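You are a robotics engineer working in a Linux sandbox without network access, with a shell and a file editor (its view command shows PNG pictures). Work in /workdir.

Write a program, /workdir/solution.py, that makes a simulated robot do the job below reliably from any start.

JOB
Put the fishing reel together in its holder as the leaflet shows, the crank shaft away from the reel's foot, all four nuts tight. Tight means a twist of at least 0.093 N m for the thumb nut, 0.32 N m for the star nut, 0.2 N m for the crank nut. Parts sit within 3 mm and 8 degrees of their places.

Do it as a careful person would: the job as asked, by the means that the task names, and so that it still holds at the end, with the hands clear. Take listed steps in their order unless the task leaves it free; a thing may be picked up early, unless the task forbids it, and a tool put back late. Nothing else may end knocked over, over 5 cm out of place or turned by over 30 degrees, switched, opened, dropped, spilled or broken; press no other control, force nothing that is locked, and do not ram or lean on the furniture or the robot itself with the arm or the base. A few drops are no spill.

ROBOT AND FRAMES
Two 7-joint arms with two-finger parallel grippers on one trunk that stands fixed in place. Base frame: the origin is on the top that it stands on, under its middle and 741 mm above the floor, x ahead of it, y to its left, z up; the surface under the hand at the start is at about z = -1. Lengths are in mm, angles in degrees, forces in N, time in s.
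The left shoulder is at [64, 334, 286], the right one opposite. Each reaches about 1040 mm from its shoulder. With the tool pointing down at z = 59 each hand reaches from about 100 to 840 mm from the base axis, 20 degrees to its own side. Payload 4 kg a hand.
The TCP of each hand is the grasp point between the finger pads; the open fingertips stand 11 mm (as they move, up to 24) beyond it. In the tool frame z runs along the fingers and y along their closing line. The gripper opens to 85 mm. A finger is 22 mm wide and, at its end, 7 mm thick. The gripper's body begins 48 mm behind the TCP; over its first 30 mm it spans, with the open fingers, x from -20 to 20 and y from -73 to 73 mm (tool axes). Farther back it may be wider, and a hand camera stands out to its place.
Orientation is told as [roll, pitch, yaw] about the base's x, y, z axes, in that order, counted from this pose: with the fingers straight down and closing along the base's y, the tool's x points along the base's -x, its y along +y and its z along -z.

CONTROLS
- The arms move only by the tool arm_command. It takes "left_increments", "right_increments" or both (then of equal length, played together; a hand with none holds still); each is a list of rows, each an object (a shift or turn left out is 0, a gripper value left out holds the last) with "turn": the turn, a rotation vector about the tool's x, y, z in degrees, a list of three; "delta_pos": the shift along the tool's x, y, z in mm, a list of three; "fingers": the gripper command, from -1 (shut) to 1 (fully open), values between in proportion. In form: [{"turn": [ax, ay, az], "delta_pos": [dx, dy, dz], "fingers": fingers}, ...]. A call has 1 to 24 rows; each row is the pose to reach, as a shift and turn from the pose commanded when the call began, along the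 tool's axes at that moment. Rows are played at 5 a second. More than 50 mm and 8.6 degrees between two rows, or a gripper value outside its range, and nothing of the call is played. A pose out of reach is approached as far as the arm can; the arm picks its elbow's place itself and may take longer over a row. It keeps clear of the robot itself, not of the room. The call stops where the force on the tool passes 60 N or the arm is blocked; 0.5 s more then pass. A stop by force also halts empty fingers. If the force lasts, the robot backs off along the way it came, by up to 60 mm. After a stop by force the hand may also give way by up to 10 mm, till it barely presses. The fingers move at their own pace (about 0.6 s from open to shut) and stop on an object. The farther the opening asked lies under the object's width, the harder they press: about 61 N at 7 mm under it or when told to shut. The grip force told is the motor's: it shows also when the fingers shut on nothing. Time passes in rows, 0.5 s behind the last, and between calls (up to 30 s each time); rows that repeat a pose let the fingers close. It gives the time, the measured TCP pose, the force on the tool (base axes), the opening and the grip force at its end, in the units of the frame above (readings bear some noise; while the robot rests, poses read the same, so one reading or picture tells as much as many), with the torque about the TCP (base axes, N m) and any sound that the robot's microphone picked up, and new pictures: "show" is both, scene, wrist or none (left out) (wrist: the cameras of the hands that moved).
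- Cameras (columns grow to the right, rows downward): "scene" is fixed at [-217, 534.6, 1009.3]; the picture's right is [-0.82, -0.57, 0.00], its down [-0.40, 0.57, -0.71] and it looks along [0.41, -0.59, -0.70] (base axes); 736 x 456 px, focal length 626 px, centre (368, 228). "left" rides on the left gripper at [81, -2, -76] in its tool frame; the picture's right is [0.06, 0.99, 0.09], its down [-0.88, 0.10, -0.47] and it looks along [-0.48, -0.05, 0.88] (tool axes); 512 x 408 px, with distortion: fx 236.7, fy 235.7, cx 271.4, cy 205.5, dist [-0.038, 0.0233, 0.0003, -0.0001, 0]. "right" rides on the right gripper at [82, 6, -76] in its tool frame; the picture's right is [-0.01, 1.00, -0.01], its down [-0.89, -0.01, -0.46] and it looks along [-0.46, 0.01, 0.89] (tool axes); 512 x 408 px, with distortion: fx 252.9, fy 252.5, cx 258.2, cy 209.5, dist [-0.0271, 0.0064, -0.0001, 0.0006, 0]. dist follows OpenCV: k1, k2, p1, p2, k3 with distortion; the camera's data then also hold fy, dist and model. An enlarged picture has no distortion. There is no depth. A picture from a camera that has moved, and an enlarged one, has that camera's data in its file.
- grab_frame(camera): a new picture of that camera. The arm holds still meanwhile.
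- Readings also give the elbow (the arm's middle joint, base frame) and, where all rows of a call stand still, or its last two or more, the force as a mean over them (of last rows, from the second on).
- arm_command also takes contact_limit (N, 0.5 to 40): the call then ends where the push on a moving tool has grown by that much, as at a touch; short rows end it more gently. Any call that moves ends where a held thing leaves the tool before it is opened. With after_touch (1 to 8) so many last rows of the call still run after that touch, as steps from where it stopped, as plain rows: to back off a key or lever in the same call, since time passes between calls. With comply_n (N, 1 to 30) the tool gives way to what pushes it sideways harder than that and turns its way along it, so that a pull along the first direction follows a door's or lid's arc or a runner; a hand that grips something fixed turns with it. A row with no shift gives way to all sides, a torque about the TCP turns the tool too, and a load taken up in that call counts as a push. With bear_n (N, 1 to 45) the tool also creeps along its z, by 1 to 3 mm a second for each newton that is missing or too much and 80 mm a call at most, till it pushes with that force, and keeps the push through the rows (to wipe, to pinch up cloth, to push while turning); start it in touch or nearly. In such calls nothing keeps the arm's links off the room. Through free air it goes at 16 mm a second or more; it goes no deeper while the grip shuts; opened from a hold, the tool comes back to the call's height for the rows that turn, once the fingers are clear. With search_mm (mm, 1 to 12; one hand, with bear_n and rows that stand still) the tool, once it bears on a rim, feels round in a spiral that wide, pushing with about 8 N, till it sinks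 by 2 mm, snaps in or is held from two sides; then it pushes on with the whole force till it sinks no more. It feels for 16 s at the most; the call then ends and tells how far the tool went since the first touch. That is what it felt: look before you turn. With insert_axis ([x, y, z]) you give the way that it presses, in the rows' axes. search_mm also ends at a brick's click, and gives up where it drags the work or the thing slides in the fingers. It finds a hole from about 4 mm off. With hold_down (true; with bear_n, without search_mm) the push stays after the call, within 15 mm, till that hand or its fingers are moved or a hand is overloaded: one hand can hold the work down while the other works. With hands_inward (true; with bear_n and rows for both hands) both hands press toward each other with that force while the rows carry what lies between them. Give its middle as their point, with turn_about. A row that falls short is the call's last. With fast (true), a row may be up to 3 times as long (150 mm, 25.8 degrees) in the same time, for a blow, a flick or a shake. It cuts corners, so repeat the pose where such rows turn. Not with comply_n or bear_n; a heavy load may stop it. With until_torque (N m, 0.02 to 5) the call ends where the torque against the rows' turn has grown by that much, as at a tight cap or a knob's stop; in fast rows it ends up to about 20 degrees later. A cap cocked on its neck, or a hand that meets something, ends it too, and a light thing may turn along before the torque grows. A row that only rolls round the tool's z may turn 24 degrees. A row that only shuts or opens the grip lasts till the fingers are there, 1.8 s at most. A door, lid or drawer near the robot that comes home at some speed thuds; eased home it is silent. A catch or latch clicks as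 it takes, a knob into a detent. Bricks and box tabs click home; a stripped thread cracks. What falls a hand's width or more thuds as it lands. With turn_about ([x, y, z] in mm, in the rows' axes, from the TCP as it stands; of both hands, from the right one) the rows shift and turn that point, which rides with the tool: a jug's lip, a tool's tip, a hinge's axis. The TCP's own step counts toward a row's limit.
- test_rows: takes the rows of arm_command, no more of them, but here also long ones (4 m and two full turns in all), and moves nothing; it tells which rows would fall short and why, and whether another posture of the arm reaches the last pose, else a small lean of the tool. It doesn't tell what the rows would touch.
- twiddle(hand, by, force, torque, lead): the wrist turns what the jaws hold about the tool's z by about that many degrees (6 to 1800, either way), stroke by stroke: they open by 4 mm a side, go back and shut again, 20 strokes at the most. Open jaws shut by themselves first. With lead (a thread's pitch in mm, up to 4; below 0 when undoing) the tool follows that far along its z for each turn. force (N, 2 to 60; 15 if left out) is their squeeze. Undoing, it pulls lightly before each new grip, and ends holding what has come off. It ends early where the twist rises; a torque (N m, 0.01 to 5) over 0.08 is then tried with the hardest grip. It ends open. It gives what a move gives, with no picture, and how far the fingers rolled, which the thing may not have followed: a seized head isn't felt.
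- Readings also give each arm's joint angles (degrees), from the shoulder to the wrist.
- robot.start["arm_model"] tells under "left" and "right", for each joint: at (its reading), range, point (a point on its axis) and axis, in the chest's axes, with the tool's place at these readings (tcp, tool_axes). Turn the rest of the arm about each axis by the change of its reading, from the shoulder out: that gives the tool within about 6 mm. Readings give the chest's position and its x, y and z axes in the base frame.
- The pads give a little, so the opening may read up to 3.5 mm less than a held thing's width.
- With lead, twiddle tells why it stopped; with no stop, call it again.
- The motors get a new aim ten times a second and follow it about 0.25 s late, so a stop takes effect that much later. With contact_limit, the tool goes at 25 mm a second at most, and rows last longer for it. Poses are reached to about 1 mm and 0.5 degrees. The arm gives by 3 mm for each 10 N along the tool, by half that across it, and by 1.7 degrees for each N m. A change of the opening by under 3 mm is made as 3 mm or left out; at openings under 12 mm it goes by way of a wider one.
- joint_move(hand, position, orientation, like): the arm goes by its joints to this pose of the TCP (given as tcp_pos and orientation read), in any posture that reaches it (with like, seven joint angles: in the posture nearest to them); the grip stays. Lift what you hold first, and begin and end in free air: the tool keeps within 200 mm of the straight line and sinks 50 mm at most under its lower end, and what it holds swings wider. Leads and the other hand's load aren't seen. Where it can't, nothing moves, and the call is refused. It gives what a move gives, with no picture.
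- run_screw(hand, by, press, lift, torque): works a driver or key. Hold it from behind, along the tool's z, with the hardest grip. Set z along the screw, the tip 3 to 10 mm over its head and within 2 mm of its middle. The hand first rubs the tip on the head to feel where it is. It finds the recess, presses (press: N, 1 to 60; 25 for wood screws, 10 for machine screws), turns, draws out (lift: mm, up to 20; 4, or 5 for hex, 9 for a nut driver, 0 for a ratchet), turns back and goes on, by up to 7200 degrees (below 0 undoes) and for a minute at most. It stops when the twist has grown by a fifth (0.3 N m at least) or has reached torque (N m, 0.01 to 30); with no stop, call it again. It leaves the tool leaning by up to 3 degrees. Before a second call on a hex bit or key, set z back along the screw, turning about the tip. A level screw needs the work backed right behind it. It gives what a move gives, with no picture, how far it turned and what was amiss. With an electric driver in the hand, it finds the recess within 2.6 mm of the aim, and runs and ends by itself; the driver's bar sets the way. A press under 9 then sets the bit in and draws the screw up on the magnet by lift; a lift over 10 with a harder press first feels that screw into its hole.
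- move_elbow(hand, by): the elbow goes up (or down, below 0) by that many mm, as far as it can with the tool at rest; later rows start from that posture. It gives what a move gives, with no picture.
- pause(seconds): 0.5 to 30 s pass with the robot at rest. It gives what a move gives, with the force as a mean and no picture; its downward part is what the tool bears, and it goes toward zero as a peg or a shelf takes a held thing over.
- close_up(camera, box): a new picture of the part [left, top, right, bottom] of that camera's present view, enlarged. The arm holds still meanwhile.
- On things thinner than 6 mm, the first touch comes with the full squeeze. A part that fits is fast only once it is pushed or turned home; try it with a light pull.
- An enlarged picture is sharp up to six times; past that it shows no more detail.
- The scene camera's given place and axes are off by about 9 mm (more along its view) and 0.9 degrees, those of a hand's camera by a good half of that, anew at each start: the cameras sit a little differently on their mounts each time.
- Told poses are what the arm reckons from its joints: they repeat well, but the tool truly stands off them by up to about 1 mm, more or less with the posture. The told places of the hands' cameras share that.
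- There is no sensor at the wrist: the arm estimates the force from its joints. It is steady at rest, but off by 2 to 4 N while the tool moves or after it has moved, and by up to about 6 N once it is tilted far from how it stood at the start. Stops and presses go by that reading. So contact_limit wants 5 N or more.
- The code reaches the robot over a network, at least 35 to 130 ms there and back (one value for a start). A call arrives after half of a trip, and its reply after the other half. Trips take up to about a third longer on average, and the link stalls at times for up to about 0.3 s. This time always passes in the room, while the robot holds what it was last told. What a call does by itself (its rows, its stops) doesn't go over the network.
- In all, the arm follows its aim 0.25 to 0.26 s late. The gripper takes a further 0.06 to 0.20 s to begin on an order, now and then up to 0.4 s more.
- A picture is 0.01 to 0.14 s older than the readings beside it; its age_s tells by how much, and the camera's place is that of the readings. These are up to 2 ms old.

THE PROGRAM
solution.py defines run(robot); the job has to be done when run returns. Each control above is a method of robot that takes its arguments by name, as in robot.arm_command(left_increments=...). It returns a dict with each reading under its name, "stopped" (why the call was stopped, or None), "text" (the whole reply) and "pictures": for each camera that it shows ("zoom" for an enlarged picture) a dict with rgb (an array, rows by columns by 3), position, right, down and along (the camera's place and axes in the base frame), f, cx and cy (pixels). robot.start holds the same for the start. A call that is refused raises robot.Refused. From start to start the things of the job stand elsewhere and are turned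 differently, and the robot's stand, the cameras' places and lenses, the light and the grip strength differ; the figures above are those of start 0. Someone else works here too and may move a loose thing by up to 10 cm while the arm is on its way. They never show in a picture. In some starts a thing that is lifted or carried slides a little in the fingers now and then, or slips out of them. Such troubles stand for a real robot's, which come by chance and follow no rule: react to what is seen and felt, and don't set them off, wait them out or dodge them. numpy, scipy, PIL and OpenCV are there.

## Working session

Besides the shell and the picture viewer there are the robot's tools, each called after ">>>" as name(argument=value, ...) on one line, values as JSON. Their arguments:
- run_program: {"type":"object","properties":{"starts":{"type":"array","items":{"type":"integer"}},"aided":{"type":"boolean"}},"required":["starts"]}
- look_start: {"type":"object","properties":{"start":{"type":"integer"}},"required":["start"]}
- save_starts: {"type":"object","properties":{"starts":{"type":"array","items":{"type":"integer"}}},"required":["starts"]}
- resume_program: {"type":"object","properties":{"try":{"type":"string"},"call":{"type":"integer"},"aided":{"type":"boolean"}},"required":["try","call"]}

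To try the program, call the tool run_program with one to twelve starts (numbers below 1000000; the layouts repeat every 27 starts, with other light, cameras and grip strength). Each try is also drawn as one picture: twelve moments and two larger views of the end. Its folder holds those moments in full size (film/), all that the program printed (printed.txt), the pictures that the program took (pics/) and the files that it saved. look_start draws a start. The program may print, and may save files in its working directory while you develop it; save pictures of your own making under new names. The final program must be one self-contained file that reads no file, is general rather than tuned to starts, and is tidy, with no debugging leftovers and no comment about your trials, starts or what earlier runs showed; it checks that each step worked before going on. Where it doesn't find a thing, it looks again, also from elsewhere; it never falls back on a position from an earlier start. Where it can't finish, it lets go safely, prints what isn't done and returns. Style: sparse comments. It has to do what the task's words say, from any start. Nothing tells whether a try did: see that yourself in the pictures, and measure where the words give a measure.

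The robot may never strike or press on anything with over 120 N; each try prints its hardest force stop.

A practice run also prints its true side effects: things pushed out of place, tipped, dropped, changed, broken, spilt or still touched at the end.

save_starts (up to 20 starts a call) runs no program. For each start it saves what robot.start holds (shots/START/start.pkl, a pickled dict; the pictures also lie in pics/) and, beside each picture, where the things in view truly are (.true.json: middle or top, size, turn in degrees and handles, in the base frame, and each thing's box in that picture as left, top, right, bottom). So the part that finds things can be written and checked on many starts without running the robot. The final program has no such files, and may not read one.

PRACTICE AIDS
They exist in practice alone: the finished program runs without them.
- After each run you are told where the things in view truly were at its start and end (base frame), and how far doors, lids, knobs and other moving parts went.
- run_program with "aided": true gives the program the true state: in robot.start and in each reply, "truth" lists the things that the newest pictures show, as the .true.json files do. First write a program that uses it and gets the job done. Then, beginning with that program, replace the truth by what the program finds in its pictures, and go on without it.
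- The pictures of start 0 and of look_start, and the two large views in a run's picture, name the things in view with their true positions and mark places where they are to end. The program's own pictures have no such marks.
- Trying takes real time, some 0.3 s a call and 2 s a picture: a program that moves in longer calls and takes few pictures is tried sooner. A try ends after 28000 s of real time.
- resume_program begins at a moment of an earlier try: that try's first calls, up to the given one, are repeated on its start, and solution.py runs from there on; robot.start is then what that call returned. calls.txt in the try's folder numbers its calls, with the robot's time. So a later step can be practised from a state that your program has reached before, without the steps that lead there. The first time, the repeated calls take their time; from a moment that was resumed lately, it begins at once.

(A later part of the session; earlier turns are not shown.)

```bash
cd /workdir && cat src/j_assembly.py
```

```text
from i_handling import *  #DEV


# ---------------------------------------------------------------- putting the reel together

class Step:
    """A part goes on at height entry and comes to rest at seat. A nut is then screwed
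    down by six turns of its pitch, and tightened to twist (N m)."""

    def __init__(self, kind, at, entry, seat, yaw=0, pitch=0, twist=0):
        self.kind, self.at, self.entry, self.seat, self.yaw = kind, at, entry, seat, yaw
        self.pitch, self.twist = pitch, twist
        self.home, self.width = seat - 6 * pitch, kind.holds[0].width
        self.opening = 56 if kind is STAR_NUT else self.width + 9


STEPS = [
    Step(PILLAR, ROD_A, 96, 20), Step(PILLAR, ROD_B, 96, 20), Step(PILLAR, PIN, 34, 20),
    Step(SPOOL, (0, 0), 18, 7.8),
    Step(PLATE, (0, 0), 96, 60.4),
    Step(SMALL_GEAR, (0, 0), 78, 66, yaw=15), Step(LARGE_GEAR, SHAFT, 124, 66, yaw=90),
    Step(COLLAR, SHAFT, 124, 74.8),
    Step(COVER, (0, 0), 96, 65.7),
    Step(THUMB_NUT, ROD_A, 96, 88, pitch=0.8, twist=0.35), Step(THUMB_NUT, ROD_B, 96, 88, pitch=0.8, twist=0.35),
    Step(STAR_NUT, SHAFT, 124, 101.5, pitch=1.25, twist=0.8),
    Step(CRANK, SHAFT, 124, 106, yaw=2),  # its nut drags it clockwise a little
    Step(CRANK_NUT, SHAFT, 124, 121.5, pitch=1.25, twist=0.5),
]
OFFSETS = [0 * Z, 0 * Z, *1.1 * heading(np.array([0, 180, 90, 270])), *2 * heading(np.arange(0, 360, 60))]


def room(arm):
    """How far the wrist can still turn clockwise."""
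    return arm.coordinates(arm.aim)[6] + STROKE


class Fitter(Handler):
    reel_missed = 0

    def measure_reel(self, arm):
        """Follows the reel, which has some play in its holder."""
        view = self.look(arm, apply(self.frame, 0.5 * self.reel_top * Z), 72, self.reel)
        view.screens += [Body(arm.load.shape, view.tool @ arm.load.T)] if arm.load else []
        parts = [part for part in self.reel if part.kind in (FRAME, PLATE, COVER)]
        pairs = [(view.behind([Body(p.shape, self.frame @ p.T) for p in self.reel if p is not part]), part.shape)
                 for part in parts]
        results = []
        for yaw in (0, 4, -4, 8, -8):
            results.append(fit(pairs, lambda x: [nudge(self.frame, x) @ part.T for part in parts],
                               (1, 1, 0.3, 0.05, 0.05, 2), (2.5, 1.2, 0.7), (0, 0, 0, 0, 0, yaw)))
            if results[-1][1] > 0.6:
                break
        x, quality = max(results, key=lambda result: result[1])
        log('  reel', x, quality, truly(FRAME, nudge(self.frame, x)))  #LOG
        if quality < 0.4: snap('reel', view, [(p.shape, nudge(self.frame, x) @ p.T) for p in parts])  #LOG
        self.reel_missed = self.reel_missed + 1 if quality < 0.2 else 0
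        if quality > 0.3:
            self.frame = nudge(self.frame, x)

    def axis(self, step):
        """Where the step's rod or shaft stands, in the frame's axes."""
        plates = [part.T for part in self.reel if part.kind is PLATE and (step.at == SHAFT or step.kind is SMALL_GEAR)]
        return apply(plates[0] if plates else np.eye(4), (*step.at, 0)) * FLAT

    def insert(self, arm, step, seat):
        """Lowers the part onto its seat, feeling round for the way in if it meets a rim."""
        def held(height, offset=0 * Z):
            return pose(offset) @ self.frame @ up(height + arm.sag) @ seat @ inv(arm.load.T)

        self.send(arm, held(self.reel_top + 14))
        for attempt, offset in enumerate(OFFSETS):
            for height in (step.entry + 8, step.entry + 3):
                self.measure_load(arm)
                self.measure_reel(arm)
                if not arm.line(held(height, offset), 6, rest=True):
                    raise Trouble("the %s did not get over its place" % step.kind.name)
            log('  aimed', six(inv(self.frame @ seat) @ arm.T @ arm.load.T))  #LOG
            legs = [(step.entry - 5, 1), (step.seat + 4, 3)] if step.entry > step.seat + 12 else []
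            for height, pace in legs + [(step.seat - 6, 1)]:
                if arm.feel(held(height, offset), pace):
                    break
            self.measure_load(arm)
            proud = (inv(self.frame) @ arm.T @ arm.load.T)[2, 3] - step.seat - arm.sag
            log('  down', proud, 'sag', arm.sag, six(inv(self.frame @ seat) @ arm.T @ arm.load.T), arm.force)  #LOG
            if -4.5 < proud < min(3.5, 0.65 * (step.entry - step.seat) + 0.15 * attempt):
                arm.sag += 0.4 * np.clip(proud, -2, 2)
                return
            log('  RETRY', proud)  #LOG
            arm.line(held(step.entry + 8, offset), 5, rest=True)
        raise Trouble("the %s did not go on" % step.kind.name)

    def start_thread(self, arm):
        """Turns the nut about its own axis, with a light push, so that its thread takes."""
        pivot, before = pose(apply(arm.aim, arm.load.middle)), room(arm)
        arm.play([up(-min(angle / 40, 1.5)) @ pivot @ rz(-angle) @ inv(pivot) @ arm.aim
                  for angle in np.arange(8, before, 8)], until_torque=0.4)
        log('   started', before - room(arm), arm.twist, arm.force, (inv(self.frame) @ arm.T @ arm.load.T)[:3, 3])  #LOG
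        return before - room(arm)

    def regrip(self, arm, step, width):
        """Opens, turns the wrist back and takes the nut again. Gives the twist that is read without a load."""
        self.release(arm, step.opening)
        idle = arm.twist
        arm.roll(-60 * ((2 * STROKE + 10 - room(arm)) // 60))
        place = self.working_pose(step, 0, step.home + arm.sag)[:3, 3]
        place += self.frame[:3, :3] @ (self.axis(step) - (*step.at, 0))
        arm.line(tool(place, bearing(-arm.aim[:, 0])), 4, rest=True)
        idle = (idle + arm.twist) / 2
        arm.grip(width)
        return idle

    def run_down(self, arm, step, turned):
        while turned < 1980:
            self.regrip(arm, step, step.width - 3)
            before = room(arm)
            arrived = arm.roll(min(before, 2000 - turned), until_torque=0.3)
            turned += max(before - room(arm), 20)
            log('   stroke', turned, arrived, arm.twist, arm.width, arm.force, arm.joints[2])  #LOG
            if not arrived and arm.twist > 0.25:
                return

    def tighten(self, arm, step):
        """Turns the nut on in small steps with the hardest grip. True once the twist is reached, or the nut
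        stands so fast that the pads ride over its knurl, which works the jaws open and shut."""
        idle, felt, ripples = [self.regrip(arm, step, 0)], [], []
        while len(felt) < 100 and arm.width > step.width - 3.5:
            lack = step.twist - np.mean(felt[-3:] or 0)
            if lack < 0 and len(felt) >= 3 or sum(ripples[-14:]) > 4:
                return True
            if room(arm) < 5:
                idle.append(self.regrip(arm, step, 0))
            turn, before = np.clip(20 * min(lack, step.twist - np.mean(felt[-1:] or 0)) / step.twist, 2, 14), arm.width
            arm.play(2 * [arm.aim @ rz(turn)])
            felt.append(arm.twist - np.mean(idle))
            ripples.append(abs(arm.width - before) > 0.15)
            log('   turn', turn, felt[-1], np.mean(idle), arm.force, arm.width)  #LOG
        return False

    def return_to(self, step, part):
        """Brings a hand down round a part that sits on its rod or shaft, and gives that arm."""
        yaws = bearing(part.T[:, 0]) + np.array(step.kind.holds[0].spins)
        _, arm, yaw = min(((self.mounting_cost(arm, step, yaw), arm, yaw) for arm in self.arms for yaw in yaws), key=first)
        self.send(arm, self.working_pose(step, yaw, self.reel_top + 25), step.opening)
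        self.measure_reel(arm)
        arm.line(self.working_pose(step, yaw, self.reel_top + 18), rest=True)
        if arm.feel(self.working_pose(step, yaw, step.seat + 1.5), 3):
            arm.rise(30)
            raise Trouble("the fingers did not get round the " + step.kind.name)
        return arm

    def inspect(self, arm, step, seat):
        """Lets go of the part and gives it as it is seen in its place, in the frame's axes, or else None."""
        kind = step.kind
        self.release(arm, step.opening)
        arm.rise(max(self.reel_top, step.seat + kind.height) + 16 + tip(arm.width) - (inv(self.frame) @ arm.aim)[2, 3])
        arm.grip(60)
        for turn in (0, 70, 70):
            if turn:
                c = arm.coordinates(arm.aim)
                self.travel(arm, arm.placed([*c[:6], wrap(c[6] + turn, 240)]))
            self.measure_reel(arm)
            view = self.look(arm, apply(self.frame @ up(step.home) @ seat, kind.middle), kind.extent + 9)
            for T in (up(height) @ seat for height in np.arange(step.home, step.seat + 2, 2.5)):
                seen = locate([view], kind, self.frame @ T, 1.5)
                part = Thing(kind, inv(self.frame) @ seen.T, likeness(view, kind.shape, seen.T))
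                twisted = kind.period == 360 and abs(bearing(part.T[:, 0])) > 6
                log('  seen', part.score, change(T, part.T), truly(kind, seen.T)); snap('seen' + kind.name, view, [(kind.shape, seen.T)])  #LOG
                if part.score > LIKELY and norm(change(T, part.T)[:3]) < 2.5 and not twisted:
                    return part
        log('  UNSEEN')  #LOG
        return None

    def secure(self, arm, step, seat):
        """Screws a nut down, or sets the crank straight. Gives the part as it is then seen,
        and whether it was felt to sit."""
        part, felt = None, arm.holds()
        try:
            if felt and step.twist:
                self.run_down(arm, step, self.start_thread(arm))
                felt = self.tighten(arm, step)
            part = self.inspect(arm, step, seat)
            for _ in range(3):
                askew = wrap(bearing(part.T[:, 0]) - step.yaw, 180) if part and step.kind is CRANK else 0
                if abs(askew) > 2.5:
                    arm = self.return_to(step, part)
                    arm.grip(0)
                    arm.line(arm.aim @ rz(askew), rest=True)
                elif part and step.twist and not felt:
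                    arm = self.return_to(step, part)
                    self.run_down(arm, step, 0)
                    felt = self.tighten(arm, step)
                else:
                    break
                part = self.inspect(arm, step, seat)
        except Trouble as trouble:
            print("While checking the %s: %s." % (step.kind.name, trouble))
            log('  TROUBLE in secure', trouble)  #LOG
        return part, felt

    def mount(self, step):
        arm, kind = self.fetch(step), step.kind
        seat = pose(self.axis(step)) @ arm.grasp.seat
        try:
            self.insert(arm, step, seat)
        except Trouble:
            arm.grip(0)
            if arm.holds() or norm((arm.T @ arm.load.T - self.frame @ seat)[:2, 3]) > 8:
                raise
            log('  TROUBLE: slipped over its place')  #LOG
        part, felt = self.secure(arm, step, seat)
        self.reel.append(part or Thing(kind, up(step.home) @ seat))
        if not part:
            self.find(kind, self.frame[:3, 3])
            if not felt or self.missing(kind) <= 0:
                self.reel.pop()
                raise Trouble("the %s is not in its place" % kind.name)
        elif step.twist and not felt:
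            print("The %s did not come tight." % kind.name)
        self.wanted.remove(kind)

    def assemble(self, todo):
        attempts = 0
        while todo:
            log('STEP', len(STEPS) - len(todo), todo[0].kind.name); checkpoint(self, todo)  #LOG
            try:
                self.mount(todo[0])
                del todo[0]
                attempts = 0
            except Trouble as trouble:
                log('  TROUBLE', trouble)  #LOG
                for arm in self.arms:
                    self.recover(arm)
                if self.reel_missed > 5:
                    raise Trouble("the reel frame is no longer seen in its place") from trouble
                attempts += 1
                if attempts == 8:
                    raise
                print("Trying anew: %s." % trouble)

    def stand_back(self):
        for arm in sorted(self.arms, key=lambda arm: arm.T[2, 3]):
            try:
                self.withdraw(arm)
                self.park(arm, self.other(arm).aim)
            except Trouble as trouble:
                print("Not folded up: %s." % trouble)


def run(robot):
    robot = Counted(robot)  #LOG
    todo = list(STEPS)
    fitter = Fitter(robot, [BLOCK] + [step.kind for step in STEPS])
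    try:
        fitter.survey()
        fitter.assemble(todo)
    except Trouble as trouble:
        print("Stopped: %s. Not fitted: %s." % (trouble, ", ".join(step.kind.name for step in todo)))
    if fitter.reel:
        fitter.stand_back()
    finish()  #LOG
```

```bash
cd /workdir && cat src/h_grasps.py
```

```text
from g_finding import *  #DEV


# ---------------------------------------------------------------- choosing a grasp

LEANS = (0, 12, -12, 22, -22, 33, -33, 45, -45, 56, -56)
BLOCKED = 100


@lru_cache(maxsize=2048)
def pad_place(kind, hold, spin, tilt, upward, later, aside):
    """Where the fingertips' end goes, so that the pads hold as much of the part as they can (or, with aside,
    hold it near one of their edges) and stay off the bench, now and when the part is tipped by later.
    The axes are the part's, turned by spin."""
    ends = lattice(24, 0.8, b=Z) + hold.middle[2, 3] * Z
    across, sideways, along = ry(tilt)[:3, :3].T
    contacts = hold.contacts - ends[:, None]
    worth = np.sqrt(np.minimum(12.5 - abs(contacts @ across), 15 - abs(contacts @ along - 15)).clip(0)).sum(1)
    ends, worth = ends[worth > 6], worth[worth > 6]
    own = pose((*hold.axle, 0)) @ rz(spin)
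    skin = apply(inv(own), kind.shape.skin)
    for vertical, wanted, weight in ((np.array(upward), 1.6, 1e3), (ry(later)[2, :3], 1.6, 0.17)):
        lowest = ends @ vertical - 11 * abs(across @ vertical) - (hold.width / 2 + 12) * abs(vertical[1])
        worth *= (1 - weight * ((skin @ vertical).min() + wanted - lowest).clip(0)).clip(0)
    for x, side, z in product((-11, 0, 11), (-1, 1), (0, 12)):
        rim = ends + x * across + side * (hold.width / 2 + 3) * sideways + z * along
        worth *= kind.shape.distance(apply(own, rim)) > 1.8
    bias = np.exp(aside * ends @ np.cross(sideways, upward) / 10)
    return ends[np.argmax(worth * bias)] if worth.max() > 1 else None


class Grasp:
    """A way to hold a part: spun about its axis and tilted about the fingers' closing line. It serves
    to fit the part, turned like seat, or without a seat to put it down tipped by later; toll is the cost of that."""

    def __init__(self, arm, thing, hold, spin, toll, seat=None, tilt=0, later=0, aside=0):
        self.arm, self.thing, self.hold, self.spin, self.toll, self.seat = arm, thing, hold, spin, toll, seat
        self.tilt, self.later, self.aside = tilt, later, aside
        self.opening, self.cost = hold.width + 14, np.inf
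        upward = (thing.T @ rz(spin))[2, :3]
        if abs(tilt) < 10 and not aside and hold is thing.kind.holds[0] and upward[2] > 0.999:
            end = hold.lowest(tilt) * Z
        else:
            end = pad_place(thing.kind, hold, round(spin) % (thing.kind.period or 1), round(tilt),
                            tuple(upward.round(2)), round(later), round(aside, 1))
        self.possible = end is not None
        if self.possible:
            self.tool = pose((*hold.axle, 0)) @ rz(spin) @ tool(end, 0, tilt) @ up(-tip(hold.width))

    def poses(self, T):
        """The tool at the part, just clear of it and well back from it."""
        at = T @ self.tool
        nearest = apply(inv(self.tool), self.thing.shape.skin)[:, 2].min()
        over = at @ up(max(nearest - tip(self.opening) - 7, -40))
        return [at, over, over @ up(-60)]

    def laid(self):
        """The part as it is put down, with its middle over the origin."""
        return self.thing.kind.resting(ry(self.later) @ rz(-self.spin))


class Planner(Finder):
    def __init__(self, robot, wanted):
        super().__init__(robot, wanted)
        self.failed, self.margin, self.able, self.moves = [], MARGIN, self.arms, 0

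    def awkwardness(self, arm, poses, width, bodies):
        """A cost for working at these poses, from the joints' ends and the nearness of other things."""
        strain = max(map(arm.strain, poses))
        if strain > 0.97:
            return np.inf
        balls = arm.balls(poses, width, margin=self.margin)
        if (balls[:, 2] - 1.2 * balls[:, 3]).min() < self.table - 1.5:
            return np.inf
        clear = gaps(balls, bodies + [Body(SHOULDER, pose(self.other(arm).shoulder))], 30)
        changes = [change(T, poses[0]) for a, T in self.failed if a is arm]
        repeats = sum(1.5 + 2.5 * (norm(x) < 25) for x in changes if norm(x[:3]) < 25)
        cost = 8 * np.exp(-clear[clear < 30] / 5).sum() + 3 * max(2 - clear.min(), 0) + 2 * strain ** 4 + repeats
        behind_mast = arm.side * bearing(arm.wrist(poses[0])) < -100
        return cost + 20 * behind_mast + BLOCKED * (clear.min() < 0.3)

    def rate(self, grasp):
        if not grasp.possible:
            return np.inf
        arm, thing, narrow = grasp.arm, grasp.thing, grasp.hold.width + 7
        poses, bodies = grasp.poses(thing.T), self.obstacles([thing])
        cost = self.awkwardness(arm, poses, grasp.opening, bodies)
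        if 2 < cost < 3 * BLOCKED:
            cost, grasp.opening = min((cost, grasp.opening), (1 + self.awkwardness(arm, poses, narrow, bodies), narrow))
        if cost > 2 * BLOCKED or gaps(arm.balls(poses[:2], narrow), [thing])[0] < 0:
            return np.inf
        hidden = not in_sight(arm.camera(poses[1])[:3, 3], thing.middle[None], bodies)[0]
        parked = arm.T[2, 3] > LOOKOUT + 20
        cost += (180 - slant(poses[0])) / 20 + abs(arm.coordinates(poses[0])[6]) / 300
        return cost + grasp.toll + 2 * abs(grasp.aside) + 2 * hidden + 0.4 * parked

    def ranked(self, grasps, limit=BLOCKED):
        for grasp in grasps:
            grasp.cost = self.rate(grasp)
        return sorted((grasp for grasp in grasps if grasp.cost < limit), key=attrgetter("cost"))

    def eased(self, g):
        """The least awkward of many slight changes to a grasp."""
        spinning = 6 * (len(g.hold.spins) > 6)
        for spin, tilt, aside in np.random.default_rng(0).normal(size=(90, 3)) * [spinning, 2.5, 0.7]:
            varied = Grasp(g.arm, g.thing, g.hold, g.spin + spin, g.toll, None, g.tilt + tilt, g.later,
                           np.clip(g.aside + aside, -4, 4))
            g = (self.ranked([varied], g.cost) or [g])[0]
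        return g

    def working_pose(self, step, yaw, height, tilt=0):
        hold = step.kind.holds[0]
        end = np.add((*step.at, height), (*hold.axle, hold.lowest(tilt)))
        return self.frame @ tool(end, yaw, tilt) @ up(-tip(hold.width))

    def mounting_cost(self, arm, step, yaw, tilt=0):
        """The cost of fitting the part with the camera facing along yaw, in the frame's axes."""
        poses = [self.working_pose(step, yaw, height, tilt) for height in (step.seat, self.reel_top + 15)]
        doubtful = [thing for thing in self.loose if thing.score < FAIR and self.on_reel(thing)]
        cost = self.awkwardness(arm, poses, step.opening, self.obstacles(doubtful + self.reel * bool(step.twist)))
        top = apply(self.frame, [(*step.at, step.seat + step.kind.height)])
        eye = arm.camera(poses[0])[:3, 3]
        hidden = not in_sight(eye, top + 12 * unit(eye - top), self.bodies())[0]
        turn = arm.coordinates(poses[0])[6]
        return cost + 1.5 * hidden + (abs(turn - STROKE) / 30 if step.twist else abs(turn) / 300)

    def direct(self, thing, step):
        """Grasps that also serve for fitting the part, each with the seat that suits it."""
        hold, period = thing.kind.holds[0], (not step.twist and thing.kind.period) or 15
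        for tilts in ((0,), (-9, 0, 9)):
            costs = {(arm, tilt, k): self.mounting_cost(arm, step, 15 * k, tilt)
                     for arm, tilt, k in product(self.arms, tilts, range(24))}
            least = min(costs.values())
            if least < 20 or step.twist:
                break
        self.able = {arm for (arm, _, _), cost in costs.items() if cost <= least + 4}
        grasps, yaws = [], step.yaw + np.arange(0, 359, period)
        for arm, tilt, spin in product(self.arms, tilts, hold.spins):
            cost, yaw = min((costs[arm, tilt, round((yaw + spin) / 15) % 24], yaw) for yaw in yaws)
            grasps.append(Grasp(arm, thing, hold, spin, cost - min(20, least), rz(yaw), tilt))
        return self.ranked(grasps) if slant(thing.T) < 40 else []

    def righting(self, thing, asides=(0,)):
        """Grasps by which the part can be put down again, the cheaper the nearer to upright that leaves it."""
        kind, grasps, tipped = thing.kind, [], slant(thing.T)
        for hold in kind.holds:
            level = bearing(thing.T[2]) + np.array([0, 180])
            spins = level if 4 < tipped < 176 and len(hold.spins) > 6 else hold.spins
            for spin, lean in product(spins, LEANS):
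                upward = (thing.T @ rz(spin))[2, :3]
                now = bearing([upward[2], -upward[0]])
                stages = [(sign * angle, 4 * rank) for rank, angle in enumerate(kind.stages) for sign in {1, -1 if rank else 1}
                          if angle < tipped - 15 or not rank]
                for later, cost in stages + [(now, 12 + 8 * self.moves)] * int(tipped > 40):
                    tilt = wrap(lean - now)
                    if abs(upward[1]) < 0.4 and abs(wrap(later + tilt)) < 67:
                        cost += abs(wrap(later + tilt)) / 20 + 2 * (hold is not kind.holds[0])
                        grasps += [Grasp(arm, thing, hold, spin, cost, None, tilt, later, aside)
                                   for arm, aside in product(self.arms, asides)]
        return grasps

    def open_spots(self, radius, without=()):
        """Bare places on the bench near the reel, with a cost for each, the handiest first."""
        centre = self.frame[:3, 3] * FLAT + self.table * Z
        spots = centre + lattice(480, 20)
        spots = spots[(norm(spots, axis=1) > 170) & (abs(self.leaflet.local(spots)[:, :2] + (0, 350)) < (520, 180)).all(1)]
        room = np.min([body.shape.distance(body.local(spots + 8 * Z)) for body in self.obstacles(without)], axis=0) - radius
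        reach = np.min([abs(norm((spots - arm.shoulder)[:, :2], axis=1) - 500) for arm in self.able], axis=0)
        cost = norm(spots - centre, axis=1) / 100 + np.interp(reach, (100, 160, 175), (0, 1, 15)) + 6 * np.exp(-room / 25)
        patches = spots[:, None] + lattice(radius + 15, (radius + 15) / 4)
        bare = np.zeros(len(spots), bool)
        for view in self.overviews:
            uv = view.project(patches)
            bare |= (view.inside(uv) & sample(view.colours["grey"].view(np.uint8), uv)).mean(1) > 0.97
        chosen = []
        for cost, spot in sorted(zip((cost + 5 * ~bare)[room > 20], spots[room > 20]), key=first):
            if all(norm(spot - other) > 35 for _, other in chosen):
                chosen.append((cost, spot))
        return chosen[:90]

    def resting_places(self, grasp, held, spots, count=1):
        """The best costs and poses at which to put down a part that the hand holds like this."""
        thing, places, bodies = grasp.thing, [], self.obstacles([grasp.thing])
        for (cost, spot), yaw in product(spots, range(0, 360, 30)):
            way = norm(spot - thing.middle)
            cost += way / 150 + 8 * (abs(abs(grasp.later) - slant(thing.T)) < 5 and way < 70)
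            limit = places[-1][0] if len(places) == count else BLOCKED
            if cost + 1 < limit:
                place = pose(spot) @ rz(yaw) @ grasp.laid()
                poses = [up(height) @ place @ inv(held) for height in (5, 45, 100)]
                cost += self.awkwardness(grasp.arm, poses, grasp.hold.width + 20, bodies)
                if cost < limit:
                    places = sorted(places + [(cost, place)], key=first)[:count]
        return places

    def resting_place(self, grasp, held):
        """Where to put the part down; one that will still lie is put where it is easy to right."""
        def in_all(option):
            following = self.ranked([g for g in self.righting(Thing(kind, option[1])) if g.toll < 12])
            return option[0] + (following[0].cost if following else BLOCKED)

        kind, lying = grasp.thing.kind, abs(grasp.later) > 80
        spots = self.open_spots(kind.extent if grasp.later else kind.radius)
        places = self.resting_places(grasp, held, spots[::3], 90)[::3] if lying else []
        places += self.resting_places(grasp, held, spots)
        if not places:
            raise Trouble("no room to put down the " + kind.name)
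        return min(places, key=in_all if lying else first)[1]

    def relay(self, thing):
        """The best grasp for moving the part to a handier place or pose."""
        kind, best, tried = thing.kind, None, set()
        ends = [thing.T] + [thing.T @ kind.reversal] * int(kind.reversible and slant(thing.T) > 60)
        spots = self.open_spots(kind.extent if slant(thing.T) > 40 else kind.radius, [thing])
        self.loose.remove(thing)
        grasps = [grasp for T in ends for grasp in self.righting(Thing(kind, T), (0, 1, -1))]
        for grasp in self.ranked(grasps, 2 * BLOCKED):
            sort = grasp.arm, grasp.hold, round(grasp.tilt / 6), round(grasp.later / 6)
            if sort not in tried and len(tried) < 12 and (not best or grasp.cost + 2 < best.cost):
                tried.add(sort)
                grasp = self.eased(grasp) if grasp.cost > grasp.toll + 7 else grasp
                if grasp.cost < BLOCKED:
                    places = self.resting_places(grasp, inv(grasp.tool), spots)
                    grasp.cost += places[0][0] + 8 * (abs(grasp.later) > 80) if places else BLOCKED
                best = grasp if grasp.cost < (best.cost if best else BLOCKED) else best
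        self.loose.append(thing)
        if best:
            thing.T, best.thing = best.thing.T, thing
        return [best] if best else []

    def clearing(self, thing):
        """A grasp for moving the neighbour that most keeps the hand from the part."""
        others = [t for t in self.loose if t is not thing and t.kind.holds]
        self.loose = [t for t in self.loose if t not in others]
        wished = self.relay(thing)
        self.loose += others
        for grasp in wished:
            clear = gaps(grasp.arm.balls(grasp.poses(thing.T), grasp.opening), others)
            for gap, other in sorted(zip(clear, others), key=first):
                grasps = self.relay(other) if gap < 3 else []
                if grasps:
                    return grasps
        return []

    def plan(self, step):
        """A grasp for fitting the part or, failing that, for first moving it or a neighbour that is in the way."""
        def price(grasp):
            stacked = slant(grasp.thing.T) < 5 and grasp.thing.T[2, 3] > self.table + 8
            return grasp.cost - 3 * stacked + (3 + 4 * self.moves) * (grasp.seat is None)

        things = self.known(step.kind)
        things = [t for t in things if t.score > SURE] or things[:1]
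        things = list(filter(self.on_reel, things)) or things
        for self.margin in (MARGIN, MARGIN / 4):
            grasps = [grasp for thing in things for grasp in self.direct(thing, step)]
            if min(map(price, grasps), default=np.inf) > 9:
                grasps += [grasp for thing in things for grasp in self.relay(thing)]
            grasps = grasps or self.clearing(things[0])
            if grasps:
                return min(grasps, key=price)
        for thing in things:
            thing.certain = False
        raise Trouble("the %s cannot be gripped where it is" % step.kind.name)
```

```bash
cd /workdir && cat src/i_handling.py
```

```text
from h_grasps import *  #DEV


# ---------------------------------------------------------------- taking and putting down

class Handler(Planner):
    def approach(self, grasp):
        """Goes over the part and looks at it and its neighbours; None if it is not quite where it was."""
        arm, thing = grasp.arm, grasp.thing
        self.send(arm, grasp.poses(thing.T)[2], max(grasp.opening, 45))
        seen, view = self.examine(arm, thing.kind, thing.T, 14, [thing])
        moved = norm(change(grasp.poses(thing.T)[0], grasp.poses(seen.T)[0]))
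        log('  hover', seen.score, change(thing.T, seen.T)); snap('hover' + thing.kind.name, view, [(seen.shape, seen.T)])  #LOG
        if seen.score < LIKELY:
            self.loose.remove(thing)
            self.find(thing.kind, thing.middle)
            return None
        if slant(inv(thing.T) @ seen.T) > 15:
            self.failed.append((arm, grasp.poses(thing.T)[0]))
            thing.T, thing.certain = seen.T, False
            return None
        thing.T, thing.score = seen.T, max(seen.score, thing.score)
        others = [t for t in self.loose if t is not thing]
        for other, gap in zip(others, gaps(arm.balls(grasp.poses(thing.T)[:1], grasp.opening), others)):
            if gap < 12:
                again, _ = self.examine(arm, other.kind, other.T, 8, [other])
                other.T = again.T if again.score > SURE else other.T
        self.margin *= 0.7
        return view if moved < 12 and self.rate(grasp) < grasp.cost + 2 else None

    def pinpoint(self, thing, views):
        """The part's pose from close views and from what it rests on."""
        kind = thing.kind
        lean = 0.3 if kind.rests_at(slant(thing.T)) else 4
        T = refine(views, [kind.shape], thing.T, (2, 2, 1.5, lean, lean, 4), (3, 1.5, 0.7), kind.middle)
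        gap = self.gap(kind, T)
        log('  gap', gap)  #LOG
        T = lowered(views, T, 0.7 * gap * (abs(gap) < 4))
        return refine(views, [kind.shape], T, (2, 2, 0.02, lean, lean, 4), (1.5, 0.7, 0.5), kind.middle)

    def pick(self, grasp, first_view):
        arm, thing, kind = grasp.arm, grasp.thing, grasp.thing.kind
        if not arm.line(grasp.poses(thing.T)[1], width=grasp.opening, rest=True, contact_limit=12):
            raise Trouble("the hand did not get to the " + kind.name)
        view = self.look(arm, thing.middle, kind.extent + 5, [thing])
        T = self.pinpoint(thing, [first_view, view])
        log('  over', likeness(view, kind.shape, T), change(thing.T, T), 'z', T[2, 3] - self.table, truly(kind, T)); snap('over' + kind.name, view, [(kind.shape, T)])  #LOG
        if likeness(view, kind.shape, T) < FAINT:
            raise Trouble("the %s has moved" % kind.name)
        thing.T = T
        at, over, _ = grasp.poses(T)
        arm.line(over @ up(3), 4, rest=True)
        if arm.feel(at, 3):
            if (inv(at) @ arm.T)[2, 3] < -2.5:
                raise Trouble("the fingers met something beside the " + kind.name)
            arm.rise(1)
        arm.grip(0)
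        arm.grip(0)
        if not -4 < arm.width - grasp.hold.width < 3.5:
            log('  missed', arm.width); snap('missed' + kind.name, self.look(arm, thing.middle, kind.extent + 15), [(kind.shape, T)])  #LOG
            raise Trouble("the fingers missed the " + kind.name)
        self.loose.remove(thing)
        arm.load, arm.load_seen, arm.grasp = Thing(kind, inv(arm.T) @ T), None, grasp
        self.measure_load(arm)

    def measure_load(self, arm):
        """Follows the part in the fingers by how its picture has changed since it was taken."""
        kind, pinched = arm.load.kind, arm.grasp.hold.middle
        if not arm.holds():
            raise Trouble("the %s slipped out" % kind.name)
        view = self.look(arm, apply(arm.T, arm.load.middle), kind.extent + 7)

        def moved(H, x):
            return nudge(H @ pinched, np.array(x)) @ inv(pinched)

        def fitted(H, spread, reaches):
            H = moved(H, fit([(view, kind.shape)], lambda x: [view.tool @ moved(H, x)], spread, reaches)[0])
            return Thing(kind, H, likeness(view, kind.shape, view.tool @ H))

        free, last = (1.5, 0.4, 2, 0.7, 2, 2), arm.load_seen
        if not last:
            before = arm.load.T  #LOG
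            arm.load = fitted(arm.load.T, (0.4, 1, 0.1, 1, 0.5, 3), (2, 1, 0.5))
            arm.load_seen = fitted(arm.load.T, free, (1, 0.5, 0.5))
            log('  gripped', arm.width, arm.load.score, change(before @ pinched, arm.load.T @ pinched), 'bias', change(arm.load.T @ pinched, arm.load_seen.T @ pinched), 'at', (arm.load.T @ pinched)[:3, 3]); snap('grip' + kind.name, view, [(kind.shape, view.tool @ arm.load.T)])  #LOG
            return
        seen, usual = fitted(last.T, free, (1, 0.5)), arm.load.score
        if seen.score < 0.8 * usual:
            slides = [(x, 0, z, 0, turn, 0) for x, z, turn in product((-3, 0, 3), (-3, 0, 3, 7), (-10, 0, 10))]
            slides += [(0, 0, 0, 0, 0, spin) for spin in range(-20, 21, 4) if kind.period]
            tries = [fitted(moved(last.T, slide), (2, 0.4, 3, 1, 6, 4), (3, 2, 1, 0.5)) for slide in slides]
            seen = max([seen] + [t for t in tries if t.score > seen.score + 0.1], key=scoring)
        log('  in hand', arm.width, seen.score, change(last.T @ pinched, seen.T @ pinched), truly(kind, view.tool @ arm.load.T))  #LOG
        if seen.score < 0.7 * usual or norm(change(last.T @ pinched, seen.T @ pinched)) > 1.5: log('  SLID', kind.name, seen.score, usual, change(last.T @ pinched, seen.T @ pinched)); snap('slid' + kind.name, view, [(kind.shape, view.tool @ seen.T)])  #LOG
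        if seen.score > 0.6 * usual and norm(change(last.T @ pinched, seen.T @ pinched) * [2, 2, 2, 1, 1, 1]) > 1.2:
            arm.load.T, arm.load_seen = seen.T @ inv(last.T) @ arm.load.T, seen

    def withdraw(self, arm):
        """Lifts the hand, and what it holds, straight up out of the reel."""
        local = apply(inv(self.frame), arm.balls([arm.aim], arm.width, arm.load)[:, :3])
        depth = self.reel_top + 10 - local[norm(local[:, :2], axis=1) < 62, 2].min(initial=np.inf)
        if depth > 2 and not arm.rise(depth):
            raise Trouble("the hand is caught in the reel")

    def release(self, arm, opening):
        arm.load = None
        arm.grip(opening)

    def set_down(self, arm):
        grasp, kind = arm.grasp, arm.load.kind
        place = self.resting_place(grasp, arm.load.T)
        self.failed.append((arm, place @ inv(arm.load.T)))
        self.send(arm, up(25) @ place @ inv(arm.load.T))
        self.failed.pop()
        self.measure_load(arm)
        T = place @ inv(arm.load.T)
        if not arm.feel(up(5) @ T, 4):
            arm.feel(up(-8) @ T, 1)
        log('  set down', six(inv(place) @ arm.T @ arm.load.T), place[:3, 3], grasp.later)  #LOG
        thing = Thing(kind, pose((arm.T @ arm.load.T - place)[:3, 3] * FLAT) @ place, SURE + 0.01)
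        self.release(arm, grasp.hold.width + 20)
        arm.rise(45)
        if grasp.later or kind is SPOOL:
            self.find(kind, thing.middle)
        else:
            thing.certain = True
            self.loose.append(thing)

    def fetch(self, step):
        """Takes a part for this step in a grasp that serves for fitting it."""
        self.moves, self.cruise = 0, 10 + max(kind.height for kind in self.wanted)
        for _ in range(10):
            if not self.find(step.kind):
                raise Trouble("no %s was found" % step.kind.name)
            grasp = self.plan(step)
            arm, thing = grasp.arm, grasp.thing
            log(' plan', arm.name, thing.kind.name, thing.middle, 'slant', slant(thing.T), 'spin', grasp.spin, 'tilt', grasp.tilt, 'later', grasp.later, 'open', grasp.opening, 'cost', grasp.cost, 'relay' if grasp.seat is None else '')  #LOG
            try:
                view = self.approach(grasp)
                if not view:
                    continue
                self.pick(grasp, view)
            except Trouble as trouble:
                print("Trying anew: %s." % trouble)
                log('  TROUBLE', trouble)  #LOG
                at, _, back = grasp.poses(thing.T)
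                self.failed.append((arm, at))
                if norm(change(arm.T, at)[:3]) < 100:
                    self.release(arm, grasp.opening)
                    arm.line(back, rest=True)
                self.review(thing.middle)
                continue
            if not arm.rise(22):
                raise Trouble("the %s did not come up" % thing.kind.name)
            self.measure_load(arm)
            if grasp.seat is not None:
                return arm
            self.set_down(arm)
            self.moves += 1
        raise Trouble("the %s could not be picked up" % step.kind.name)

    def recover(self, arm):
        """Puts down what the hand still holds, or looks for what it has lost."""
        if not arm.load:
            return
        kind = arm.load.kind
        try:
            arm.grip(0)
            if arm.holds():
                self.withdraw(arm)
                return self.set_down(arm)
        except Trouble as trouble:
            print("Letting go: %s." % trouble)
            log('  TROUBLE in recovery', trouble)  #LOG
            if arm.holds():
                arm.feel(up(self.table - arm.aim[2, 3]) @ arm.aim, 4)
        last = apply(arm.T, arm.load.middle)
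        self.release(arm, arm.grasp.hold.width + 8)
        self.withdraw(arm)
        self.find(kind, last)
```

```bash
cd /workdir && cat src/c_parts.py
```

```text
from b_shape import *  #DEV


# ---------------------------------------------------------------- the reel
# The frame's axes: x along its two rods, y toward its foot, z up from the holder's top.

ROD_A, ROD_B, PIN, SHAFT = (-39, 0), (39, 0), (0, -39), (0, -24)
BOARD = 16


def dish_shape():
    s = Shape().tube(47, 0, 20, bore=31, chamfer=1.2).ring(31, 10).solid(32, 0, 10)
    return s.tube(8, 9, 18, bore=3.2, chamfer=1, mouth=1)


def frame_shape():
    s = dish_shape().tube(2.35, 19, 34, chamfer=0.8, at=PIN)
    for at in (ROD_A, ROD_B):
        s.wall(2.32, 20, 2.32, 82, at).wall(2.5, 83, 2.5, 95, at).ring(2.5, 95.3, at).solid(2.3, 20, 96, at)
    return s.box(-5.8, 5.8, 44, 55, 5, 46).box(-32, 32, 53.1, 57, 33, 46.3)


def spool_shape():
    s = Shape().tube(2.97, 0, 70, chamfer=1).tube(6, 50.2, 51.8).wall(25, 13, 25, 47).solid(25, 12, 48)
    return s.tube(28, 9.8, 12.4, chamfer=0.7).tube(28, 47.4, 50.1, chamfer=0.7)


def plate_shape():
    s = Shape().tube(47, 0, 5).ring(3, 5, ROD_A).ring(3, 5, ROD_B).ring(3.7, 5)
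    s.ring(3.55, 5, SHAFT).wall(3.55, 5, 3.55, 29, SHAFT).wall(4, 34, 4, 62, SHAFT)
    return s.ring(4, 62.6, SHAFT).ring(3, 63.7, SHAFT).solid(3.55, 4, 63, SHAFT).solid(4, 33, 62.6, SHAFT)


def gear_shape(teeth, root, tip, flank, height, bore):
    tooth = [(root, -flank, 0), (tip, -0.52, 0), (tip, 0.52, 0), (root, flank, 0)]
    corners = np.vstack([apply(rz(360 * k / teeth), tooth) for k in range(teeth)])[:, :2]
    s = Shape().outline(corners, height).outline(corners, 0).ring(bore, height).ring(bore, 0)
    return s.wall(tip - 0.3, 0, tip - 0.3, height).solid(tip - 1.5, 0, height, bore=bore).ribbed(tip, 0, height, teeth)


def cover_shape():
    s = Shape().ring(46.8, 17.8).ring(47, 0).wall(47, 0, 47, 17).solid(46.8, 0, 17.8).tube(10, 17, 27, chamfer=1)
    return s.ring(3.1, 18, ROD_A).ring(3.1, 18, ROD_B).ring(8.3, 18, SHAFT)


def star_shape():
    s = Shape().tube(9, 0, 12, bore=4.3, chamfer=0.5, mouth=0.85)
    arm = [(7, -4.55, 0), (22, -2.9, 0), (23.7, -0.5, 0), (23.7, 0.5, 0), (22, 2.9, 0), (7, 4.55, 0)]
    face = [(7, -4, 0), (21.7, -2.3, 0), (23.1, 0, 0), (21.7, 2.3, 0), (7, 4, 0)]
    for turn in map(rz, range(0, 360, 60)):
        s.prism(apply(turn, arm)[:, :2], 3.8, 10.1)
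        s.outline(apply(turn, face)[:, :2], 3.2).outline(apply(turn, face)[:, :2], 10.7)
    return s


def crank_shape():
    s = Shape().tube(9, 0, 8, bore=4.3, chamfer=0.65, mouth=0.85).box(-48, 48, -6, 6, 0, 4)
    for at in ((-43, 0), (43, 0)):
        s.ring(5.9, 31, at).ring(8.4, 28.2, at).wall(8.4, 15, 8.4, 28, at).wall(5.7, 5, 8.2, 14, at)
        s.solid(8.35, 14, 28.2, at).solid(5.6, 4, 30.9, at)
    return s


def thumb_nut_shape():
    s = Shape().ring(8.56, 14).ring(3.65, 14).ring(2.75, 13.2).ring(9, 0.7).ring(3.65, 0).wall(9, 1, 9, 13)
    return s.solid(8.45, 0, 14, bore=3.6).solid(8.9, 0.8, 13.2, bore=2.75)


def cap_shape():
    s = Shape().ring(9.6, 0.2).ring(5.1, 0).ring(4.25, 0.85).wall(9.85, 1, 9.85, 12.6)
    return s.solid(9.3, 0, 12.7, bore=5).solid(9.4, 0.9, 12.7, bore=4.25).dome(9.55, 12.7, 18.1)


def holder_shape():
    s = Shape().box(-80, 80, -80, 80, -BOARD, 0)
    for at in (*product((-37.5, 37.5), repeat=2), (-11.5, 55), (11.5, 55)):
        s.solid(4.8, 0, 12, at)
    return s


def block_shape():
    s = Shape().box(-74.5, 74.5, -34.5, 34.5, 0, 14).ring(3.6, 14, (-35, 0))
    for at in ((28, -21.5), (28, 21.5), (65, 0)):
        s.tube(2.3, 14, 26, at=at)
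    return s


def leaflet_shape():
    sheet = pose((0, -96, 2)) @ rx(61)
    s = Shape().convex([(x, *p) for x in (-210, 210) for p in ((-96, 0), (-96, 2), (49.4, 264.3), (97, 0))])
    s.lines += [apply(sheet, [(x, 0, 0.1), (x, 300, 0.1)]) for x in (-210, 210)]
    s.lines += [apply(sheet, [(x, 95, 0.1), (x, 271, 0.1)]) for x in (-122, -41, 41, 122)]
    s.lines += [apply(sheet, [(-210, y, 0.1), (210, y, 0.1)]) for y in (0, 95, 183, 271, 300)]
    return s


class Hold:
    """A stretch of a part, from z0 to z1 along the upright line through axle, that the pads can pinch.
    With a span, they meet it that far to either side of the line."""

    def __init__(self, width, z0, z1, axle=(0, 0), spin_step=15, span=0):
        self.width, self.z0, self.z1, self.axle = width, z0, z1, axle
        self.middle, self.spins = pose((*axle, (z0 + z1) / 2)), range(0, 360, spin_step)
        self.contacts = np.c_[np.resize([span, -span], 24), np.zeros(24), np.linspace(z0, z1, 24)]

    def lowest(self, tilt):
        """How low the middle of a tilted fingertip's end may go."""
        return self.z0 + 11 * abs(np.sin(np.radians(tilt)))


class Kind:
    """A sort of part, fitted by the first of its holds. It looks the same after a turn by period (0: after
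    any turn), and like sketch from afar. It can come to lie tipped about its x axis by any of the angles
    in rests, and is righted by putting it down at ever smaller angles out of stages. Turned over
    about the height mirror it looks much the same, and if it is reversible it is the same."""

    def __init__(self, name, shape, colour=None, holds=(), period=0, rests=(), stages=(), reversible=False, mirror=0,
                 sketch=None):
        self.name, self.shape, self.colour, self.holds = name, shape, colour, holds
        self.period, self.rests, self.stages, self.reversible = period, rests, (0, *stages), reversible
        self.sketch, self.sketch_period = sketch or (shape, period)
        self.radius, self.height = norm(shape.skin[:, :2], axis=1).max(), shape.skin[:, 2].max()
        self.middle, self.mirror = np.array([0, 0, self.height / 2]), mirror
        self.reversal = up(2 * mirror or self.height) @ rx(180)
        self.extent = np.hypot(self.radius, self.height / 2)
        self.step = np.clip(self.radius / 9, 2.6 if sketch else 1.4, 3.5)
        self.spots = min(0.55 * self.radius, 28) * heading(np.arange(0, 360, 60)) + Z * min(self.height / 2, 20)

    def resting(self, turn):
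        """The part turned like this and standing on the origin."""
        T = turn @ pose(-self.middle)
        return up(-self.bottom(T)) @ T

    def bottom(self, T):
        return apply(T, self.shape.skin)[:, 2].min()

    def rests_at(self, tipped):
        return any(abs(abs(tipped) - abs(rest)) < 3 for rest in (0, *self.rests))

    def aligned(self, T, like):
        """The pose nearest to like in which the part looks as it does at T."""
        if self.reversible and T[:3, 2] @ like[:3, 2] < 0:
            T = T @ self.reversal
        turn = bearing((inv(T) @ like)[:, 0])
        return T @ rz(turn - wrap(turn, self.period) if self.period else turn)


DISH = dish_shape()
FRAME = Kind("reel frame", frame_shape(), period=360)
HOLDER = Kind("holder", holder_shape())
LEAFLET = Kind("leaflet", leaflet_shape())
BLOCK = Kind("block", block_shape(), "brown", period=360, sketch=(Shape().box(-74.5, 74.5, -34.5, 34.5, 0, 14), 180))
PILLAR = Kind("pillar", Shape().tube(6, 0, 40, bore=2.95, chamfer=0.52, mouth=0.82), "grey", [Hold(12, 20, 40)],
              rests=[90], reversible=True)
SPOOL = Kind("spool", spool_shape(), "grey", [Hold(6, 54, 70), Hold(56, 9, 13), Hold(56, 47, 51)],
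             rests=[22, 90, 141], stages=[22, 90], mirror=29.95)
PLATE = Kind("bridge plate", plate_shape(), "grey", [Hold(8, 36, 63, SHAFT), Hold(8, 20, 40, SHAFT)], 360,
             rests=[-139], stages=[42], sketch=(Shape().tube(47, 0, 5, bore=3.7), 0))
SMALL_GEAR = Kind("small gear", gear_shape(12, 5.85, 8.05, 1.08, 12, 3.32), "brown", [Hold(13, 2.5, 12)], 30,
                  rests=[90], reversible=True, sketch=(Shape().tube(7.4, 0, 12, bore=3.3).ribbed(7.5, 0, 12, 9), 0))
LARGE_GEAR = Kind("large gear", gear_shape(29, 16, 18.02, 1.2, 9, 4.27), "brown", [Hold(33, 2, 9)], 360 / 29,
                  rests=[90], stages=[45], reversible=True, sketch=(Shape().tube(17.2, 0, 9, bore=4.3), 0))
COLLAR = Kind("drag collar", Shape().tube(13, 0, 3, chamfer=0.55).tube(7.5, 2, 19, bore=4.5, chamfer=1), "black",
              [Hold(15, 6, 19), Hold(26, 0, 3)], rests=[109, 180], stages=[30, 109])
COVER = Kind("gear cover", cover_shape(), "blue", [Hold(20, 19.5, 27)], 360,
             sketch=(Shape().tube(47, 0, 18).tube(10, 17, 27), 0))
THUMB_NUT = Kind("thumb nut", thumb_nut_shape(), "grey", [Hold(18, 4.5, 14)], rests=[90], reversible=True)
STAR_NUT = Kind("star nut", star_shape(), "brown", [Hold(42, 4, 10.5, spin_step=60, span=10)], 60,
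                rests=[180], stages=[76], mirror=6.95)
CRANK = Kind("crank", crank_shape(), "black", [Hold(18, 1.8, 8, spin_step=180), Hold(17, 15, 28, (43, 0)),
                                               Hold(17, 15, 28, (-43, 0))], 180, rests=[91.5])
CRANK_NUT = Kind("crank nut", cap_shape(), "black", [Hold(20, 3, 13)], rests=[90, 180], stages=[90],
                 mirror=7)
CRANK.spots = np.array([(-43., 0, 24), (43, 0, 24)])
PLATE.spots[:, 2], SPOOL.spots[:, 2], PILLAR.spots[::2, 2] = 5, 50, 37


class Thing(Body):
    def __init__(self, kind, T, score=1):
        super().__init__(kind.shape, T)
        self.kind, self.score, self.certain = kind, score, False

    @property
    def middle(self):
        return apply(self.T, self.kind.middle)

    def sunk_in(self, bodies):
        """The share of the part that lies well inside any of the bodies."""
        core = np.vstack([self.middle, self.middle + 0.7 * (apply(self.T, self.shape.skin) - self.middle)])
        return np.any([body.shape.distance(body.local(core)) < -1 for body in bodies], axis=0).mean()
```

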